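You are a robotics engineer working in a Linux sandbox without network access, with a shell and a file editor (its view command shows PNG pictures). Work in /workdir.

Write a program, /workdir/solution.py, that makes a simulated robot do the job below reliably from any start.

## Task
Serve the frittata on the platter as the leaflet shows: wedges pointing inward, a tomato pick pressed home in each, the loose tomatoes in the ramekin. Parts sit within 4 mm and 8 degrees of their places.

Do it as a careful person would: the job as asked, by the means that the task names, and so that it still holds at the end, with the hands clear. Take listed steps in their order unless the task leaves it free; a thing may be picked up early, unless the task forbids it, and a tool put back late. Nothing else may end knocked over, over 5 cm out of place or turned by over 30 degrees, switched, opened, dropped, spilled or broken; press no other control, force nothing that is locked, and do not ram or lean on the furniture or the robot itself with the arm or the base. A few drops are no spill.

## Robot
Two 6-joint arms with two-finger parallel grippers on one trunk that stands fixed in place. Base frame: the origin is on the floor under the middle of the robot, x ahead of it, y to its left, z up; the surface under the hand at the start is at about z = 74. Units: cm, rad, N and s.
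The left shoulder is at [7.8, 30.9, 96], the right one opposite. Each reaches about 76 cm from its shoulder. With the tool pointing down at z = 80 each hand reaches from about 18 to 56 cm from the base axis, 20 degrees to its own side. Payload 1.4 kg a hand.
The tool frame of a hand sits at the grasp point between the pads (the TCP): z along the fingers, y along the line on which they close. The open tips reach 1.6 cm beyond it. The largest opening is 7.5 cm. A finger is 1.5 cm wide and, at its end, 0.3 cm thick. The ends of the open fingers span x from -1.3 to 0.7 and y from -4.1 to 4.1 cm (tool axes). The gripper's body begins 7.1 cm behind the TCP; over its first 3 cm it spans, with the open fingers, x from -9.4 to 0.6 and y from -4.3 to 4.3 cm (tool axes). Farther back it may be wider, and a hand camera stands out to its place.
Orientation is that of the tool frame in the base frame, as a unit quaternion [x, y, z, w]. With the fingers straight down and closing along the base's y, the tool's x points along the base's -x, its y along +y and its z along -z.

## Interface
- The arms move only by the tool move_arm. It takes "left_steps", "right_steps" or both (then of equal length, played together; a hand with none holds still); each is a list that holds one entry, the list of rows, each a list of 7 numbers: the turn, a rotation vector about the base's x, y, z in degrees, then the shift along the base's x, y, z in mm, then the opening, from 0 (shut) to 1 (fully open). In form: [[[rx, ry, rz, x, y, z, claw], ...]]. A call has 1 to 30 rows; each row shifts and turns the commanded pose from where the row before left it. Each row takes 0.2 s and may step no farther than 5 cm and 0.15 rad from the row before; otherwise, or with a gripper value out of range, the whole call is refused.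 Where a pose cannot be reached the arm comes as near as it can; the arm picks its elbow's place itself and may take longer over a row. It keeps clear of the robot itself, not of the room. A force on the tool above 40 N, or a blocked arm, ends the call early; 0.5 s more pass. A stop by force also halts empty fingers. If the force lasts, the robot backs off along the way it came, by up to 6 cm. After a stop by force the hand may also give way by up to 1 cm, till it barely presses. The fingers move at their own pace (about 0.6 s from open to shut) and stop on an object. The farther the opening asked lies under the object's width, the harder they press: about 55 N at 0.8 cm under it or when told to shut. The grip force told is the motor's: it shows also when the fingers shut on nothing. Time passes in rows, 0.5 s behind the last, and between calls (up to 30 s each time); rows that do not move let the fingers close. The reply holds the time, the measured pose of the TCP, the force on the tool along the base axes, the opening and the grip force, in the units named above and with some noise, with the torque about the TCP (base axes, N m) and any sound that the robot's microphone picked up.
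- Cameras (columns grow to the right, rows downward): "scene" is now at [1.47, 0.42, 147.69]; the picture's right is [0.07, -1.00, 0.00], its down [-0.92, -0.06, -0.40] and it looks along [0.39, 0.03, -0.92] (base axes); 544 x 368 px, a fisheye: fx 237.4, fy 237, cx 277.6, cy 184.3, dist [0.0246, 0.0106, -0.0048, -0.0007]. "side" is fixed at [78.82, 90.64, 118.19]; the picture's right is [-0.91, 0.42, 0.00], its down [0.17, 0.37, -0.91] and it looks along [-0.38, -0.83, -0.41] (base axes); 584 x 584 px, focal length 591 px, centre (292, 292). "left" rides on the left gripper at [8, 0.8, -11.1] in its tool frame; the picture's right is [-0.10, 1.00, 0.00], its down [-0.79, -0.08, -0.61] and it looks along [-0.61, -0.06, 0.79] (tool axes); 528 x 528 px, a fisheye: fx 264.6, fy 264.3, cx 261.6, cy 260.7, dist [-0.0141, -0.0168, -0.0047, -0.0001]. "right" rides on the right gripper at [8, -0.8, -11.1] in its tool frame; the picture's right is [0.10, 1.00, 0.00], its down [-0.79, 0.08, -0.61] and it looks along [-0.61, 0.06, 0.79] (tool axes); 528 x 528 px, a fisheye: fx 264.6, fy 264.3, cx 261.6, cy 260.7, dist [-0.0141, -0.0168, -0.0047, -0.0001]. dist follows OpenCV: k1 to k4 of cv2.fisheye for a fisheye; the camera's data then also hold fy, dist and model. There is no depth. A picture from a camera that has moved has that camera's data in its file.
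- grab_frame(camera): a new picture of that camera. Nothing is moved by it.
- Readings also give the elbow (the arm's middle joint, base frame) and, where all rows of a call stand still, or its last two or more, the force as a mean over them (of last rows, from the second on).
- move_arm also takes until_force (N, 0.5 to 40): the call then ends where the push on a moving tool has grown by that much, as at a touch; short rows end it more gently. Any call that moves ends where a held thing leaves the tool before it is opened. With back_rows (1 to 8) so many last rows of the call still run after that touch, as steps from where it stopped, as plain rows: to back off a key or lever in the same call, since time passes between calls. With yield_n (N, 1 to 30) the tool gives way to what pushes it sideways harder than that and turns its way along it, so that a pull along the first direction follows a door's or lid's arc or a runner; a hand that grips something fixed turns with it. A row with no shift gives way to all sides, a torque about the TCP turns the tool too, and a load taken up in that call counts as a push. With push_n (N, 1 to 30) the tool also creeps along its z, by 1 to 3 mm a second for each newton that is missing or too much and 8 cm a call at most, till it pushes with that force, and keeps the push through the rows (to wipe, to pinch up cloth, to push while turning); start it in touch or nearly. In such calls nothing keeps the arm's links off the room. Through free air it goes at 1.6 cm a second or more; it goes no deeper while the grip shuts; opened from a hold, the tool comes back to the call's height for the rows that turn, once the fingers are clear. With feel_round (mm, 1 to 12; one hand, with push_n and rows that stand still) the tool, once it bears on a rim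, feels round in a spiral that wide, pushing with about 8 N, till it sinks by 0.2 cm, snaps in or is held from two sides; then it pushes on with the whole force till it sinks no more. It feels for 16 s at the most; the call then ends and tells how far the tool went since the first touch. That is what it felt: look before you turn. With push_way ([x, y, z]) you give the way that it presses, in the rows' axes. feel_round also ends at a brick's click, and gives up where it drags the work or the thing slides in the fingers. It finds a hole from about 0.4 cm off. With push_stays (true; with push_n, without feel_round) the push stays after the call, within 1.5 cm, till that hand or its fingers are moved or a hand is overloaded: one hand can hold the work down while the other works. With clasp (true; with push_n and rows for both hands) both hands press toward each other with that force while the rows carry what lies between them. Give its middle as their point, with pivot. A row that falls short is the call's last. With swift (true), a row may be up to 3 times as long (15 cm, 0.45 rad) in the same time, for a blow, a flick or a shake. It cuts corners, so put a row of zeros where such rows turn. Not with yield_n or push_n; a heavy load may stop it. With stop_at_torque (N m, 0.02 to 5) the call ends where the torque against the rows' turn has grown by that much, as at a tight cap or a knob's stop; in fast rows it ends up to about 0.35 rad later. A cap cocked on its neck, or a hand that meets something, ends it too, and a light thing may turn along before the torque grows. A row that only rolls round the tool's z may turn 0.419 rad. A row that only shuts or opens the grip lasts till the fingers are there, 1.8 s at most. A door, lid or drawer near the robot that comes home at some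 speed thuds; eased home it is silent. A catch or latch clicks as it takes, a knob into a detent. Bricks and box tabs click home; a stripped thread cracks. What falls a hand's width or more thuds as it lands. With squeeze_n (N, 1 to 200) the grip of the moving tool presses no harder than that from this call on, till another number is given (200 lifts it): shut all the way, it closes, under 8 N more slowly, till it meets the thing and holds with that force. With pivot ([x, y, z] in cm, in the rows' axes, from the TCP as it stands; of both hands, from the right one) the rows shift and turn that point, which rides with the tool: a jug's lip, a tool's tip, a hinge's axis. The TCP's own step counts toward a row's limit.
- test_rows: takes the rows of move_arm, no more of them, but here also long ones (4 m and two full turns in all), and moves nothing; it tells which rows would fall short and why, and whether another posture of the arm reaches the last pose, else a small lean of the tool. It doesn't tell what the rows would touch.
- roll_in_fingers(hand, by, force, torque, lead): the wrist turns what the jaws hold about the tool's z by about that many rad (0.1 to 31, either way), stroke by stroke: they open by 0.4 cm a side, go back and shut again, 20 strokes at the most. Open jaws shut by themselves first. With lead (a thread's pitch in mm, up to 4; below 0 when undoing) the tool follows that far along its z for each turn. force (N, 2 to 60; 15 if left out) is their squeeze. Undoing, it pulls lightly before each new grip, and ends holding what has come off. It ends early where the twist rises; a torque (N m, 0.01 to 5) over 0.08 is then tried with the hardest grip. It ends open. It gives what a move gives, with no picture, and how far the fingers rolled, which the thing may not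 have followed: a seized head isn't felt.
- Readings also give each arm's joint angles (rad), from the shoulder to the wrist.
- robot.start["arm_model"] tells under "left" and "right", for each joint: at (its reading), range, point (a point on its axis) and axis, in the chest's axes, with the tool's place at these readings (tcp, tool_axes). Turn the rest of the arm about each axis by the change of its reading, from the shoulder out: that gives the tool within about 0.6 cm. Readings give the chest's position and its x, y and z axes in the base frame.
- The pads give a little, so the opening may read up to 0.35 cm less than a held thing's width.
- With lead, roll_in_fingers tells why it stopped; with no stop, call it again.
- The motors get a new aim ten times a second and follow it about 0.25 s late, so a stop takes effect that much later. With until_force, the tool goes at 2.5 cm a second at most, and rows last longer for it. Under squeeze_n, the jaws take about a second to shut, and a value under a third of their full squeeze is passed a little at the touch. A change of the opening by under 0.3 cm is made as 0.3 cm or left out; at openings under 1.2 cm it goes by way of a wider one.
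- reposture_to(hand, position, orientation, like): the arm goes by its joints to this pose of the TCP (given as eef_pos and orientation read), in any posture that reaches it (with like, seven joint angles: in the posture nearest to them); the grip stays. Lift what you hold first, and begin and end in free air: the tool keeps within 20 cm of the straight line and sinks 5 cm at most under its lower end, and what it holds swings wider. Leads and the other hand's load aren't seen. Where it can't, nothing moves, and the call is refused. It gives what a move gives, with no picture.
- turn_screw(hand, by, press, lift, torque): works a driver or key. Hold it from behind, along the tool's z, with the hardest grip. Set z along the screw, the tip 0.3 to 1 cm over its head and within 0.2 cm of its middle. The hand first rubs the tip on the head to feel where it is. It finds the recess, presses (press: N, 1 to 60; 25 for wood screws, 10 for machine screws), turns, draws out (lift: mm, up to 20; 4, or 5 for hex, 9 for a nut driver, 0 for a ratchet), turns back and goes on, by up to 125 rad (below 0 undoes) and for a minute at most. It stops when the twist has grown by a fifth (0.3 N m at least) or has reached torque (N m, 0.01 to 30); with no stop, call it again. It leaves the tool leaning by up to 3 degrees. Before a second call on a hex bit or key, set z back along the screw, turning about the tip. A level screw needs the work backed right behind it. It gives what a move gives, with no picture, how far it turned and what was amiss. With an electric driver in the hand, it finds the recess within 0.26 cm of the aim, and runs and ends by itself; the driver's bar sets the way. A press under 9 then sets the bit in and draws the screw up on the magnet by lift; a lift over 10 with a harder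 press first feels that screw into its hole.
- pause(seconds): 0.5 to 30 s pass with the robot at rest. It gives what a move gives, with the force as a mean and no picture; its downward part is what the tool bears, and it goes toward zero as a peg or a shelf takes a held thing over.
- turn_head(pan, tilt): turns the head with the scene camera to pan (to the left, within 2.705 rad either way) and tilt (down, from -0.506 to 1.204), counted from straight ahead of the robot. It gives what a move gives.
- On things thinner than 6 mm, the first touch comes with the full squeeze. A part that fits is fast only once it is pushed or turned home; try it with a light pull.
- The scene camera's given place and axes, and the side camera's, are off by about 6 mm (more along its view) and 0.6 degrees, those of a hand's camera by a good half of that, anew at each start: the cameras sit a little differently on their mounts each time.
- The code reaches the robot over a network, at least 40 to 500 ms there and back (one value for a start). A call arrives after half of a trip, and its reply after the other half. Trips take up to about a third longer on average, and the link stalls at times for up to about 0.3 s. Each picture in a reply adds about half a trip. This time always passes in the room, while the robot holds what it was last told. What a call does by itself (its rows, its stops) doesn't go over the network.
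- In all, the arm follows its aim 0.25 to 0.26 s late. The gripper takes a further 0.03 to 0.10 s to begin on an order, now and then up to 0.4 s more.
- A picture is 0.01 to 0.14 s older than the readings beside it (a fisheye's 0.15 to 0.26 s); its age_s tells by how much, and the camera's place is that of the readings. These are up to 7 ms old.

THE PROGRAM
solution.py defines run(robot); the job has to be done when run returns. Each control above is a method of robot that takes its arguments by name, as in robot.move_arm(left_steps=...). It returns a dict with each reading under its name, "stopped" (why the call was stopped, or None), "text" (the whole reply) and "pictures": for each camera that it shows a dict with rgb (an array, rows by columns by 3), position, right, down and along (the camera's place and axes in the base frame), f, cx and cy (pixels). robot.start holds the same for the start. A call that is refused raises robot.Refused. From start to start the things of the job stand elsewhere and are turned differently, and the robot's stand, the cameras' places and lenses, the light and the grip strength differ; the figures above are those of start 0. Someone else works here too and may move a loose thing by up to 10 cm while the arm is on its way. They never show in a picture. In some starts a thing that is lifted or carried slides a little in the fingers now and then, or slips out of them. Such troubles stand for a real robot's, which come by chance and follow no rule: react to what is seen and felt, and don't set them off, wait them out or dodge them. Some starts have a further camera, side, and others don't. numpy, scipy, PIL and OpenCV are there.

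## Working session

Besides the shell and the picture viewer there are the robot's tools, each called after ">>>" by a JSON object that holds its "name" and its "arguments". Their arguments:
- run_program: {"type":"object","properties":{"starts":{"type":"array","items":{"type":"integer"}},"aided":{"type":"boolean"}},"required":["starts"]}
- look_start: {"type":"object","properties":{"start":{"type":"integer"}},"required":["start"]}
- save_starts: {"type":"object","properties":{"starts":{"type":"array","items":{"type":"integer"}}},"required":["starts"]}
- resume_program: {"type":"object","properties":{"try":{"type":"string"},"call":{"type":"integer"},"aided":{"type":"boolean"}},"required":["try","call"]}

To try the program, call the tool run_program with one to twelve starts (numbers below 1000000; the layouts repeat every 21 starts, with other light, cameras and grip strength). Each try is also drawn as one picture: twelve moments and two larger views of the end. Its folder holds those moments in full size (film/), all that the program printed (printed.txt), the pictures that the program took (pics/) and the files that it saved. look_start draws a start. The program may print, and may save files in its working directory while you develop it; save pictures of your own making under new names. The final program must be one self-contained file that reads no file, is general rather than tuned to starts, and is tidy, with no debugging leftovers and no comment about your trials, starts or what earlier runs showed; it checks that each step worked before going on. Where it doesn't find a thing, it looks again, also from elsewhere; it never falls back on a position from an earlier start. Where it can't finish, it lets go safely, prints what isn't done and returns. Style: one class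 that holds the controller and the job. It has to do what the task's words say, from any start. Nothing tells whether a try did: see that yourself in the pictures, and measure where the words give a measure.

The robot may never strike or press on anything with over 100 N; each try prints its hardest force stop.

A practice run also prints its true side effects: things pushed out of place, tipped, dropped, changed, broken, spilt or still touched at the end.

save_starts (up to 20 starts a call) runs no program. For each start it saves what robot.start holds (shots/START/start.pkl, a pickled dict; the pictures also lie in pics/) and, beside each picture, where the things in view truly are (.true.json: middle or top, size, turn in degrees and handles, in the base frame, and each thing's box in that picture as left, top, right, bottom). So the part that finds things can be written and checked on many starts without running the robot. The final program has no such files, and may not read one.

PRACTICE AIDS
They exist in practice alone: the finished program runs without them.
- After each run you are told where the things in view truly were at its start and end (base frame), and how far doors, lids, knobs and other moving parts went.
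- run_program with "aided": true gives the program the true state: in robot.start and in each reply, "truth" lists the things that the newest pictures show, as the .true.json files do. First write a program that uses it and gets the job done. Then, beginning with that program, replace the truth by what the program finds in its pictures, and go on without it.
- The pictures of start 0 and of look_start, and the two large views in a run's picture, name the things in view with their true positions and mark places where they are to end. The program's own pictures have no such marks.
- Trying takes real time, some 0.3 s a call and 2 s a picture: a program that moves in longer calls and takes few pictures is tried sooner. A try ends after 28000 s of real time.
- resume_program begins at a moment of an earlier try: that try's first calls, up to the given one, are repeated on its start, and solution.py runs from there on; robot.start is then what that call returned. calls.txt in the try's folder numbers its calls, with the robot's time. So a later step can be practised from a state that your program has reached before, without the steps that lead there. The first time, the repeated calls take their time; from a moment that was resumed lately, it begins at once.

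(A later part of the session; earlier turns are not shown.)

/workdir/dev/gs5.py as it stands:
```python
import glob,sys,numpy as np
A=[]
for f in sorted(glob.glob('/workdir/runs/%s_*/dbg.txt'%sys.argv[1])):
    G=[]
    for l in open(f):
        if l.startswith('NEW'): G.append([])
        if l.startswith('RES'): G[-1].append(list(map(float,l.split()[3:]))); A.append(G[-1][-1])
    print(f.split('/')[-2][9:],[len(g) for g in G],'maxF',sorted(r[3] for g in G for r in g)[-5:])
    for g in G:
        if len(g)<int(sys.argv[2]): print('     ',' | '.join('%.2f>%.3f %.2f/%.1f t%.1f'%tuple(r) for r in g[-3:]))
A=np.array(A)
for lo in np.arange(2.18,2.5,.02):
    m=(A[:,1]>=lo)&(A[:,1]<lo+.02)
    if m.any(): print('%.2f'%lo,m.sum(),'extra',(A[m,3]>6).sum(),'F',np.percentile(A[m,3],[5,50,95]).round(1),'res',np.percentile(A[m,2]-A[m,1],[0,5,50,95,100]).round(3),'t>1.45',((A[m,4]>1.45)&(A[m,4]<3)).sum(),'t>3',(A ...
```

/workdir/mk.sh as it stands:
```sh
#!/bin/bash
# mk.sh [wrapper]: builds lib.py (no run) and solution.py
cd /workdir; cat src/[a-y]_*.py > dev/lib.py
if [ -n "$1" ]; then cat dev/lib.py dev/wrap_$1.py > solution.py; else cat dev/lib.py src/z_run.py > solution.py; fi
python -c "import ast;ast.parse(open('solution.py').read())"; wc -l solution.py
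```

>>> {"name": "run_program", "arguments": {"starts": [28,30,35,39], "aided": true}}

```text
start 28: the program ran to its end; ended at 1957 s after 1182 calls; force stops 0; side effects: none; picture: runs/067_start28/film.png
truly, at the start (base frame, cm): serving platter middle [56.7, 2.2, 74.8], turned -89.0 degrees; salad ramekin middle [73.6, -24.0, 75.7], turned -45.0 degrees; salad tomato middle [26.1, -14.7, 75.2], turned 135.0 degrees; salad tomato middle [61.1, -40.3, 75.2], turned -101.0 degrees; salad tomato middle [56.3, -38.2, 75.2], turned 57.0 degrees; salad tomato middle [27.7, -22.7, 75.2], turned -67.0 degrees; frittata wedge middle [44.4, 24.1, 76.5], turned 12.0 degrees; frittata wedge middle [47.9, 31.6, 76.5], turned 1.0 degrees; frittata wedge middle [35.2, 8.6, 75.3], turned 97.0 degrees; frittata wedge middle [60.4, 45.3, 76.1], turned 95.0 degrees; frittata wedge middle [68.9, 34.7, 75.7], turned 103.0 degrees; frittata wedge middle [57.7, 31.5, 76.5], turned 98.0 degrees; tomato pick middle [35.8, -40.6, 75.2], turned 123.0 degrees; tomato pick middle [29.7, -33.1, 75.2], turned -115.0 degrees; tomato pick middle [36.7, -7.1, 75.2], turned -49.0 degrees; tomato pick middle [47.7, -27.5, 75.2], turned -30.0 degrees
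truly, at the end (base frame, cm): serving platter middle [56.7, 2.2, 74.8], turned -89.0 degrees; salad ramekin middle [73.6, -24.0, 75.7], turned -45.0 degrees; salad tomato middle [26.1, -14.8, 75.2], turned 135.0 degrees; salad tomato middle [61.2, -40.3, 75.2], turned -101.0 degrees; salad tomato middle [56.2, -38.3, 75.2], turned 57.0 degrees; salad tomato middle [27.6, -22.8, 75.2], turned -67.0 degrees; frittata wedge middle [44.4, 24.1, 76.5], turned 12.0 degrees; frittata wedge middle [47.9, 31.6, 76.5], turned 1.0 degrees; frittata wedge middle [35.2, 8.6, 75.3], turned 97.0 degrees; frittata wedge middle [60.4, 45.3, 76.1], turned 95.0 degrees; frittata wedge middle [68.9, 34.7, 75.7], turned 103.0 degrees; frittata wedge middle [57.7, 31.5, 76.5], turned 98.0 degrees; tomato pick middle [35.8, -40.6, 75.2], turned 123.0 degrees; tomato pick middle [29.7, -33.1, 75.2], turned -115.0 degrees; tomato pick middle [36.7, -7.1, 75.2], turned -49.0 degrees; tomato pick middle [47.7, -27.5, 75.2], turned -30.0 degrees
calls 1182 [0, 0, 0] 0 real 1335

start 30: the program ran to its end; ended at 2168 s after 1169 calls; force stops 0; side effects: none; picture: runs/067_start30/film.png
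truly, at the start (base frame, cm): serving platter middle [57.6, 2.3, 74.8], turned -90.0 degrees; salad ramekin middle [66.0, -19.8, 75.7], turned -97.0 degrees; salad tomato middle [37.9, -25.2, 75.2], turned 88.0 degrees; salad tomato middle [57.6, -42.0, 75.2], turned -28.0 degrees; salad tomato middle [39.4, -7.8, 75.2], turned 35.0 degrees; salad tomato middle [24.1, -28.0, 75.2], turned -171.0 degrees; frittata wedge middle [34.9, 17.6, 75.3], turned -108.0 degrees; frittata wedge middle [41.8, 33.2, 76.5], turned -146.0 degrees; frittata wedge middle [34.6, 1.8, 75.3], turned -101.0 degrees; frittata wedge middle [53.2, 47.4, 76.3], turned 18.0 degrees; frittata wedge middle [61.8, 30.2, 76.5], turned -20.0 degrees; frittata wedge middle [65.3, 40.0, 76.7], turned 25.0 degrees; tomato pick middle [36.4, -16.3, 75.2], turned -137.0 degrees; tomato pick middle [32.0, -31.8, 75.2], turned -177.0 degrees; tomato pick middle [41.0, -43.9, 75.2], turned -152.0 degrees; tomato pick middle [60.6, -30.6, 75.2], turned 89.0 degrees
truly, at the end (base frame, cm): serving platter middle [57.6, 2.3, 74.8], turned -90.0 degrees; salad ramekin middle [66.0, -19.8, 75.7], turned -97.0 degrees; salad tomato middle [37.9, -25.1, 75.2], turned 87.0 degrees; salad tomato middle [57.7, -41.8, 75.2], turned -28.0 degrees; salad tomato middle [39.2, -7.8, 75.2], turned 36.0 degrees; salad tomato middle [24.0, -27.8, 75.2], turned -169.0 degrees; frittata wedge middle [34.9, 17.6, 75.3], turned -108.0 degrees; frittata wedge middle [41.8, 33.2, 76.5], turned -146.0 degrees; frittata wedge middle [34.6, 1.8, 75.3], turned -101.0 degrees; frittata wedge middle [53.2, 47.4, 76.3], turned 18.0 degrees; frittata wedge middle [61.8, 30.2, 76.5], turned -20.0 degrees; frittata wedge middle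 [65.3, 40.0, 76.7], turned 25.0 degrees; tomato pick middle [36.4, -16.3, 75.2], turned -137.0 degrees; tomato pick middle [32.0, -31.8, 75.2], turned -177.0 degrees; tomato pick middle [41.0, -43.9, 75.2], turned -152.0 degrees; tomato pick middle [60.6, -30.6, 75.2], turned 89.0 degrees
calls 1169 [0, 0, 0] 0 real 1468

start 35: the program ran to its end; ended at 2254 s after 1166 calls; force stops 0; side effects: none; picture: runs/067_start35/film.png
truly, at the start (base frame, cm): serving platter middle [56.5, -4.0, 74.8], turned -90.0 degrees; salad ramekin middle [65.9, -27.2, 75.7], turned -92.0 degrees; salad tomato middle [58.6, -40.3, 75.2], turned 179.0 degrees; salad tomato middle [25.7, -38.7, 75.2], turned 178.0 degrees; salad tomato middle [27.9, -25.3, 75.2], turned -99.0 degrees; salad tomato middle [36.7, -18.5, 75.2], turned 8.0 degrees; frittata wedge middle [38.8, 37.8, 75.4], turned 21.0 degrees; frittata wedge middle [50.4, 37.0, 76.5], turned 105.0 degrees; frittata wedge middle [39.4, 19.0, 75.7], turned -73.0 degrees; frittata wedge middle [61.0, 43.3, 75.3], turned -97.0 degrees; frittata wedge middle [52.6, 26.0, 76.5], turned 27.0 degrees; frittata wedge middle [68.5, 14.2, 75.7], turned -149.0 degrees; tomato pick middle [43.6, -29.5, 75.8], turned 71.0 degrees; tomato pick middle [56.0, -46.6, 75.2], turned -156.0 degrees; tomato pick middle [40.0, -41.9, 75.2], turned -81.0 degrees; tomato pick middle [63.7, -36.4, 75.2], turned -172.0 degrees
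truly, at the end (base frame, cm): serving platter middle [56.5, -4.0, 74.8], turned -90.0 degrees; salad ramekin middle [65.9, -27.2, 75.7], turned -92.0 degrees; salad tomato middle [58.7, -40.4, 75.2], turned 179.0 degrees; salad tomato middle [25.9, -38.7, 75.2], turned 177.0 degrees; salad tomato middle [28.1, -25.2, 75.2], turned -99.0 degrees; salad tomato middle [36.8, -18.5, 75.2], turned 8.0 degrees; frittata wedge middle [38.8, 37.8, 75.4], turned 21.0 degrees; frittata wedge middle [50.4, 37.0, 76.5], turned 105.0 degrees; frittata wedge middle [39.4, 19.0, 75.7], turned -73.0 degrees; frittata wedge middle [61.0, 43.3, 75.3], turned -97.0 degrees; frittata wedge middle [52.6, 26.0, 76.5], turned 27.0 degrees; frittata wedge middle [68.5, 14.2, 75.7], turned -149.0 degrees; tomato pick middle [43.6, -29.5, 75.8], turned 71.0 degrees; tomato pick middle [56.0, -46.6, 75.2], turned -156.0 degrees; tomato pick middle [40.0, -41.9, 75.2], turned -81.0 degrees; tomato pick middle [63.7, -36.4, 75.2], turned -172.0 degrees
calls 1166 [0, 0, 0] 0 real 1529

start 39: the program ran to its end; ended at 1982 s after 1179 calls; force stops 0; side effects: none; picture: runs/067_start39/film.png
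truly, at the start (base frame, cm): serving platter middle [56.5, 1.0, 74.8], turned -90.0 degrees; salad ramekin middle [68.8, -23.0, 75.7], turned -91.0 degrees; salad tomato middle [36.9, -35.8, 75.2], turned -111.0 degrees; salad tomato middle [29.2, -19.8, 75.2], turned 104.0 degrees; salad tomato middle [76.4, -23.9, 75.2], turned 176.0 degrees; salad tomato middle [34.7, -14.5, 75.2], turned 100.0 degrees; frittata wedge middle [44.9, 40.5, 76.5], turned -99.0 degrees; frittata wedge middle [34.8, 18.4, 75.3], turned 12.0 degrees; frittata wedge middle [42.5, 28.7, 76.5], turned -41.0 degrees; frittata wedge middle [60.4, 45.8, 75.3], turned -153.0 degrees; frittata wedge middle [54.9, 30.9, 76.5], turned 91.0 degrees; frittata wedge middle [60.4, 22.0, 76.5], turned 180.0 degrees; tomato pick middle [55.1, -38.1, 75.2], turned -97.0 degrees; tomato pick middle [64.7, -35.3, 75.2], turned -121.0 degrees; tomato pick middle [48.2, -43.4, 75.2], turned 14.0 degrees; tomato pick middle [35.7, -1.2, 75.2], turned 166.0 degrees
truly, at the end (base frame, cm): serving platter middle [56.5, 1.0, 74.8], turned -90.0 degrees; salad ramekin middle [68.2, -23.8, 75.7], turned -100.0 degrees; salad tomato middle [36.9, -35.8, 75.2], turned -111.0 degrees; salad tomato middle [29.3, -19.7, 75.2], turned 104.0 degrees; salad tomato middle [76.5, -24.0, 75.2], turned 175.0 degrees; salad tomato middle [34.7, -14.6, 75.2], turned 100.0 degrees; frittata wedge middle [44.9, 40.5, 76.5], turned -99.0 degrees; frittata wedge middle [34.8, 18.4, 75.3], turned 12.0 degrees; frittata wedge middle [42.5, 28.7, 76.5], turned -41.0 degrees; frittata wedge middle [60.4, 45.8, 75.3], turned -153.0 degrees; frittata wedge middle [54.9, 30.9, 76.5], turned 91.0 degrees; frittata wedge middle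 [60.4, 22.0, 76.5], turned 180.0 degrees; tomato pick middle [55.1, -38.1, 75.2], turned -97.0 degrees; tomato pick middle [64.7, -35.3, 75.2], turned -121.0 degrees; tomato pick middle [48.2, -43.4, 75.2], turned 14.0 degrees; tomato pick middle [35.7, -1.2, 75.2], turned 166.0 degrees
calls 1179 [0, 0, 0] 0 real 1307
```

```bash
cd /workdir; python dev/gs5.py 067 45; grep -h ERR runs/067*/dbg.txt
```

```text
28 [45, 45, 45, 45] maxF [2.6, 2.6, 2.6, 2.6, 2.6]
30 [45, 45, 45, 45] maxF [2.6, 2.6, 2.7, 2.8, 2.9]
35 [45, 45, 45, 45] maxF [2.6, 2.6, 2.6, 2.6, 2.7]
39 [45, 45, 45, 45] maxF [2.5, 2.5, 2.6, 2.6, 2.7]
2.34 720 extra 0 F [1.5 2.  2.4] res [-0.045 -0.025 -0.015 -0.005 -0.005] t>1.45 7 t>3 0
```

```bash
cd /workdir; cp -r src src_bak13; echo '{"steps":70,"fails":10}' > dev/cfg.json; ./mk.sh; cat src/f_look.py src/h_job.py src/z_run.py
```

```text
2343 solution.py

    # ------------------------------------------------------------ looking

    def all(self, *kinds, home=None):
        return [thing for thing in self.scene.things if thing.kind in kinds and home in (None, thing.home)]

    def look(self, arm):
        view = make_view(self.robot.grab_frame(camera=arm.name)["pictures"][arm.name], arm, self.other(arm))
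        arm.reading = view.reading
        return view

    def survey(self):
        """Looks over the whole table, finds the things, maps all else and calibrates the arms."""
        views, things = [], self.scene.things
        for arm in self.arms:
            if things:
                self.park(arm)
            arm.claw = 1.0
            self.swing(arm, joint_angles(arm, HOME[arm.name]))
        for shift in (0, 3, -3)[:1 if things else 3]:
            for arm in self.arms:
                for q in survey_postures(arm, np.array([-abs(shift), shift, abs(shift)])):
                    self.swing(arm, q)
                    views.append(self.look(arm))
                self.swing(arm, joint_angles(arm, HOME[arm.name]))
                arm.table = table_colour([view for view in views if view.arm is arm])
            things[:] = still_there(views, things, self.arms)
            make_out(views, things, self.arms)
            if not any(missing(things, kind) for kind in COUNTS):
                break
        for arm in self.arms:
            arm.flaw_mean, arm.flaw_hold = arm.flaws, 1e6 * np.diag(FLAW_SPREAD ** -2)
        if not self.all("platter"):
            raise RuntimeError("the platter was not found")
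        self.platter, self.lost = self.all("platter")[0], []
        align_ribs(views, self.platter, but(things, self.platter))
        self.scene.field = distance_field(map_heights(views, things))
        return views

    def lose(self, thing):
        self.scene.things = but(self.scene.things, thing)
        self.lost.append(thing)

    def lose_load(self, arm):
        arm.load.pose = true_pose(arm) @ arm.held
        self.lost.append(arm.load)
        arm.load = None

    def seek(self, thing):
        """Looks for a lost thing around its last place, and then over the whole table."""
        point, views = np.r_[thing.pose[:2, 3], TABLE + 1], []
        arm = min(self.arms, key=lambda arm: norm(point - arm.base))
        area = (norm(MAP - point) < 25) & (self.scene.field[..., 0] > 0)
        wanted, arm.claw = {thing.kind, "pick" if pierced(thing) else thing.kind}, 1.0
        for count in range(5 if thing.kind != "platter" else 0):
            self.travel(arm, viewpoint(self.scene, arm, point, views, distances=(8, 12) if count < 3 else (14, 18)))
            views.append(self.look(arm))
            for found in find_things(views, self.scene.things, area) if count in (2, 4) else []:
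                found.tries = thing.tries
                self.scene.things.append(found)
                wanted.discard(found.kind)
            if not wanted:
                return
        self.survey()

    def move_platter(self, frame):
        for thing in [thing for thing in self.scene.things if rides(self.platter, thing)]:
            thing.pose = frame @ inverse(self.platter.pose) @ thing.pose
        self.platter.pose = frame

    def observe(self, arm, focus=(), loose=(), reach=30, felt=False):
        """Takes a picture where the hand is, and fits what it holds, the things in focus and the hand's own place to it."""
        view = self.look(arm)
        if arm.load:
            arm.load.pose = view.tool @ arm.held
        self.refit([view], focus, loose, [arm.load] if arm.load else [], reach, felt)
        arm.slack = view.slack
        if arm.load:
            self.refit_load(arm, view)
        return view

    def refit_load(self, arm, view):
        """Fits what the hand holds anew, since it may have slid in the fingers."""
        load = arm.load
        load.pose = view.tool @ arm.held
        pin_depth(tie(load, 0.08, 0.08, 0.15, 0.15), view)
        if load.kind == "pick":
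            # Its outline tells too little of its lean toward the camera.
            load.hold[:3, :3] += np.outer(view.tool[:3, 1], view.tool[:3, 1]) / 0.004 ** 2
        adjust([view], [load], (6, 3, 1.5), self.scene.things, reach=16)
        share = load.shown / len(outline(load.parts[0], UP * 99)[0])
        if share > 0.4 and load.match > 0.6:
            arm.held = inverse(view.tool) @ load.pose
            if share > 0.52 and load.kind != "ramekin":
                arm.midlines.append(off_midline(load, arm.held))
        arm.held = centred(arm, load, arm.held)
        load.pose = view.tool @ arm.held

    def refit(self, views, focus=(), loose=(), others=(), reach=30, felt=False):
        """Fits the things in focus anew, of which the loose ones may be a little off; those around them are landmarks.

        A thing in focus that is not found counts as lost, unless the fingers have just felt it.
        """
        things, leeway = self.scene.things, 0.03 * len(views) ** 2
        near = [thing for thing in things if among(thing, focus) or any(
            norm(pos(thing.pose) - pos(view.tool)) < 14 + 1.5 * thing.parts[0].size for view in views)]
        before = [thing.pose for thing in near]

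        def tied(thing):
            hold_still(thing, among(thing, loose), leeway)
            return pin_depth(thing, views[0]) if felt and among(thing, focus) and held_by_sides(thing, views[0].tool) else thing

        for thing in loose:
            adjust(views, [tied(thing)], (5, 2.5), [*others, *but(things, thing)], reach)
        adjust(views, [tied(thing) for thing in near], (4, 2, 1.2), [*others, *but(things, *near)],
               arms=[arm for arm in self.arms if any(view.arm is arm for view in views)])
        kept = focus if len(views) > 1 else loose
        if among(self.platter, kept):
            align_ribs(views, self.platter, [*others, *but(things, self.platter)])
        after, gone = [thing.pose for thing in near], [thing for thing in focus if vanished(thing, things) and not felt]
        for thing, frame in zip(near, before):
            thing.pose = frame
        for thing in gone:
            if reach < 30 or not among(thing, loose):
                return self.refit(views, focus, [*but(loose, thing), thing], others)
            self.lose(thing)
            raise RuntimeError("the %s is not where it was" % thing.kind)
        for thing, frame in sorted(zip(near, after), key=lambda pair: pair[0] is not self.platter):
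            if among(thing, kept) and among(thing, focus) and clearly_seen(thing):
                if thing is self.platter:
                    self.move_platter(frame)
                thing.pose = frame

    def inspect(self, arm, thing, count=2):
        """Looks down on a thing from several sides and fits it anew; on the platter also all that is served there."""
        views = []
        for _ in range(count):
            self.travel(arm, viewpoint(self.scene, arm, pos(thing.pose), views))
            views.append(self.look(arm))
        served = [self.platter, *self.all("ramekin", "wedge", home=True)]
        self.refit(views, [thing, *served] if rim_gap(thing, pos(self.platter.pose)) < 0 else [thing], [thing])
        if thing.kind in ("wedge", "ramekin") and thing.match < 0.78:
            # One end of it may have come to rest on something.
            tipped = thing.pose @ placed(about(1, deg([22, 10])), HEEL, HEEL) if thing.kind == "wedge" else [shifted(thing.pose, 0.4 * UP)]
            rival = fitted(views, thing.kind, tipped, but(self.scene.things, thing))
            if rival.match > thing.match + 0.1:
                thing.pose, thing.match = rival.pose, rival.match
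        if not clearly_seen(thing):
            self.lose(thing)
            raise RuntimeError("the %s is not seen clearly" % thing.kind)
        thing.inspected = True

    def sight_pick(self, arm):
        """Fits the pick in a hand to the pictures of both hands, at whatever angle it is."""
        views, rivals = [self.look(arm), self.look(self.other(arm))], []
        for angle in tip_angle(arm.held), *deg([25, 45, 65, 90, 115]):
            remount(views)
            pick = make_thing("pick", views[0].tool @ pose(about(1, angle - tip_angle(arm.held)) @ rot(arm.held), pos(arm.held)))
            adjust(views, [tie(pick, 0.3, 0.3, 0.3, 0.3)], (5, 3, 1.5, 1.2), reach=10, arms=self.arms)
            rivals.append(Record(score=pick.shown * pick.match, held=inverse(views[0].tool) @ pick.pose, slack=views[1].slack))
        best = max(rivals, key=lambda rival: rival.score)
        if best.score < 20:
            raise RuntimeError("the pick is not seen in the hand")
        arm.held, self.other(arm).slack = best.held, best.slack

    # ------------------------------------------------------------ the job

    def best_grasp(self, arms, things, places, limit):
        """A good grasp by one of the arms on one of the things, the first ones first; `places` tells where a thing is to go."""
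        options = []
        for arm in arms:
            for thing in things:
                grasp = plan_grasp(self.scene, arm, thing, places(arm, thing), limit)
                if grasp:
                    grasp.cost += 1.5 * thing.tries
                    options.append(grasp)
                    if grasp.cost < 1.5:
                        break
            if any(grasp.cost < 3 for grasp in options):
                break
        return min(options, key=lambda grasp: grasp.cost, default=None)

    def fetch(self, arms, kind, places):
        """Takes up a thing of this kind and returns the arm that holds it; where none can be taken as it lies, makes one handier."""
        things = sorted(self.all(kind, home=False), key=lambda thing: norm(pos(thing.pose) - pos(self.platter.pose)))
        things = self.strays(kind)[:1] or things
        grasp = self.best_grasp(arms, [thing for thing in things if not on_its_side(thing)], lambda arm, thing: places, 7)
        if grasp is None:
            self.make_handy(arms[0], things)
        return grasp.arm if grasp and self.take_up(grasp) else None

    def make_handy(self, user, things):
        """Moves one of the things to a free place near the arm that is to use it, or else gives one a push."""
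        for wedge in filter(on_its_side, things):
            self.find_hole(user, wedge)
        grasp = self.best_grasp([user, self.other(user)], things, lambda arm, thing: spare_places(self.scene, arm, user, thing), 20)
        for thing in things:
            if thing.kind in SHOVES and (grasp is None or grasp.cost > 14 + 3 * thing.tries):
                push = plan_shove(self.scene, user, thing)
                if push:
                    return self.shove(user, push)
        if grasp is None:
            self.lose(things[0])
            raise RuntimeError("no %s can be reached" % things[0].kind)
        if self.take_up(grasp):
            self.lay_aside(grasp.arm, user)

    def find_hole(self, arm, wedge):
        """Looks at both faces of a wedge on its side, and turns its model so that the face with the hole is its top."""
        flips, views = pose(about(0, FLIPS), np.zeros(3)), []
        for face in wedge.pose @ flips:
            self.travel(arm, viewpoint(self.scene, arm, apply(face, HOLE), (), unit(face[:3, 2] + 0.6 * UP), (4, 7)))
            views.append(self.look(arm))
        self.refit(views, [wedge], [wedge])
        depths = [hole_depth(views, face, but(self.scene.things, wedge)) for face in wedge.pose @ flips]
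        wedge.pose, wedge.hole_seen = wedge.pose @ flips[np.argmax(depths)], np.ptp(depths) > 0.15

    def clear(self, things):
        """Lays one of these things aside; tells whether there was any."""
        for thing in things:
            if thing.tries < 4:
                thing.tries += 1
                self.make_handy(self.left if thing.kind == "wedge" else self.right, [thing])
                return True
        return False

    def bring_platter(self, goal):
        """Takes one step toward having the platter at a place."""
        lane = np.linspace(pos(self.platter.pose), goal, 12)
        beside = [thing for thing in self.all(*ORDER) if not rides(self.platter, thing)]
        if not self.clear(thing for thing in beside if in_the_way(thing, lane)):
            self.slide_platter(goal)
            for thing in beside:
                if rim_gap(thing, lane) < 0.3:
                    self.lose(thing)

    def strays(self, *kinds):
        """The things of these kinds that lie on or against the platter, but not in their place."""
        return [thing for thing in self.all(*kinds, home=False) if rim_gap(thing, pos(self.platter.pose)) < 0.3]

    def serve(self, kind):
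        ahead, aside, _ = pos(self.platter.pose) - self.scene.lane[-1]
        if not -4 < ahead < 2.5 or abs(aside) > 3.5:
            self.bring_platter(self.scene.lane[-1])
        elif not self.clear(self.strays(*ORDER[ORDER.index(kind) + 1:])):
            getattr(self, "serve_" + kind)()

    def serve_ramekin(self):
        if self.fetch([self.right], "ramekin", ramekin_places(self.platter)):
            self.set_down(self.right, lambda: ramekin_places(self.platter), [self.platter])

    def serve_tomato(self):
        ramekin = self.all("ramekin", home=True)[0]
        if self.fetch([self.right], "tomato", None):
            self.set_down(self.right, lambda: tomato_places(self.right, self.platter, ramekin, self.all("tomato")), [ramekin])

    def serve_wedge(self):
        """Fills the slot in which a wedge lies amiss, or else the farthest empty one."""
        spots, strays = pos(slots(self.platter)), self.strays("wedge")[:1]
        costs = norm(spots - pos(strays[0].pose)) if strays else -norm(spots - self.left.base)
        for wedge in but(self.all("wedge"), *strays):
            costs[distance_to(wedge, spots) < 2.2] = np.inf

        def places():
            return choice(slots(self.platter)[[costs.argmin()]])

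        if np.isinf(costs.min()):
            return self.make_handy(self.left, strays)
        arm = self.fetch(self.arms, "wedge", places())
        if arm:
            self.set_down(arm, places, [self.platter])

    def bare_wedges(self):
        return [wedge for wedge in self.all("wedge", home=True) if not pierced(wedge)]

    def serve_pick(self):
        arm = self.right
        wedge = max(self.bare_wedges(), key=lambda wedge: norm(pos(wedge.pose) - arm.base))
        if self.fetch([arm], "pick", None):
            self.pivot(arm)
            self.pierce(arm, wedge)

    def take_stock(self):
        """Marks what is in its place."""
        for pick, wedge in itertools.product(self.all("pick"), self.all("wedge")):
            if norm(pos(pick.pose) - apply(wedge.pose, PICK_SEAT)) < 0.3:
                self.scene.things, wedge.parts = but(self.scene.things, pick), PIERCED_WEDGE
        for kind in ORDER:
            for thing in self.all(kind):
                thing.home = in_place(self.scene.things, self.platter, thing)

    def search(self, kind):
        self.searches[kind] += 1
        self.survey()

    def check(self):
        self.inspect(self.right, self.platter, 3)
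        self.checked = True

    def next_step(self):
        """The name of the first thing that is still to be done and has not failed too often, and the method for it."""
        self.take_stock()
        ready = {"ramekin": True, "tomato": self.all("ramekin", home=True), "wedge": True, "pick": self.bare_wedges()}
        for kind in ORDER:
            if ready[kind] and self.failures[kind] < PATIENCE:
                if self.all(kind, home=False):
                    return kind, lambda: self.serve(kind)
                if missing(self.scene.things, kind) and self.searches[kind] < 2:
                    return kind, lambda: self.search(kind)
        return (None, None) if self.checked or self.failures["check"] >= PATIENCE else ("check", self.check)

    def recover(self):
        """Frees the hands after a step went wrong, and looks for whatever got lost."""
        for arm in self.arms:
            if arm.load and (arm.gap < 0.4 * arm.grip or arm.squeeze < 0.5):
                self.lose_load(arm)
            if not arm.load and arm.squeeze > 0.5:
                self.fingers(arm, arm.gap + 1.4)
            if clearance(self.scene, arm, true_angles(arm)[None], arm.gap, load_points(arm))[0] < 1.5:
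                self.rise(arm)
        for arm in self.arms:
            if arm.load:
                self.lay_aside(arm, arm)
        while self.lost:
            if missing(self.scene.things, self.lost[0].kind):
                self.seek(self.lost[0])
            del self.lost[:1]

    def step(self):
        """Does the next step; tells whether there was one."""
        name = "recovery"
        try:
            if self.failures[name] < PATIENCE and (self.troubled or self.lost):
                self.recover()
            self.troubled = False
            name, action = (None, None) if any(arm.load for arm in self.arms) else self.next_step()
            if name:
                self.checked = False
                action()
        except (RuntimeError, ValueError, self.robot.Refused) as trouble:
            print("trying again:", trouble)
            self.failures[name] += 1
            self.troubled = True
        return name is not None

    def begin(self):
        self.survey()
        self.scene.lane = np.linspace(pos(self.platter.pose), workplace(self.scene, self.arms, self.platter), 12)

    def withdraw(self, arm):
        """Lowers and lets go of whatever the hand still holds, and takes the hand away."""
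        try:
            if arm.load:
                height = apply(true_pose(arm), load_points(arm))[:, 2].min() - TABLE
                self.line(arm, shifted(true_pose(arm), -height * UP), touching=True)
                self.let_go(arm, arm.gap + 1.5)
            self.park(arm)
        except (RuntimeError, self.robot.Refused) as trouble:
            print("the %s hand is not clear: %s" % (arm.name, trouble))

    def report(self):
        served = Counter(thing.kind for thing in self.all(*ORDER, home=True))
        served["pick"] = sum(map(pierced, self.scene.things))
        undone = ["%s (%d of %d)" % (kind, COUNTS[kind] - served[kind], COUNTS[kind]) for kind in ORDER if served[kind] < COUNTS[kind]]
        print("not in place: " + ", ".join(undone) if undone else "the frittata is served")

    def do_job(self):
        try:
            self.begin()
            for _ in range(MOST_STEPS):
                if not self.step():
                    break
        except (RuntimeError, self.robot.Refused) as trouble:
            print("giving up:", trouble)
        for arm in self.arms:
            self.withdraw(arm)
        self.report()


def run(robot):
    FrittataServer(robot).do_job()
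```

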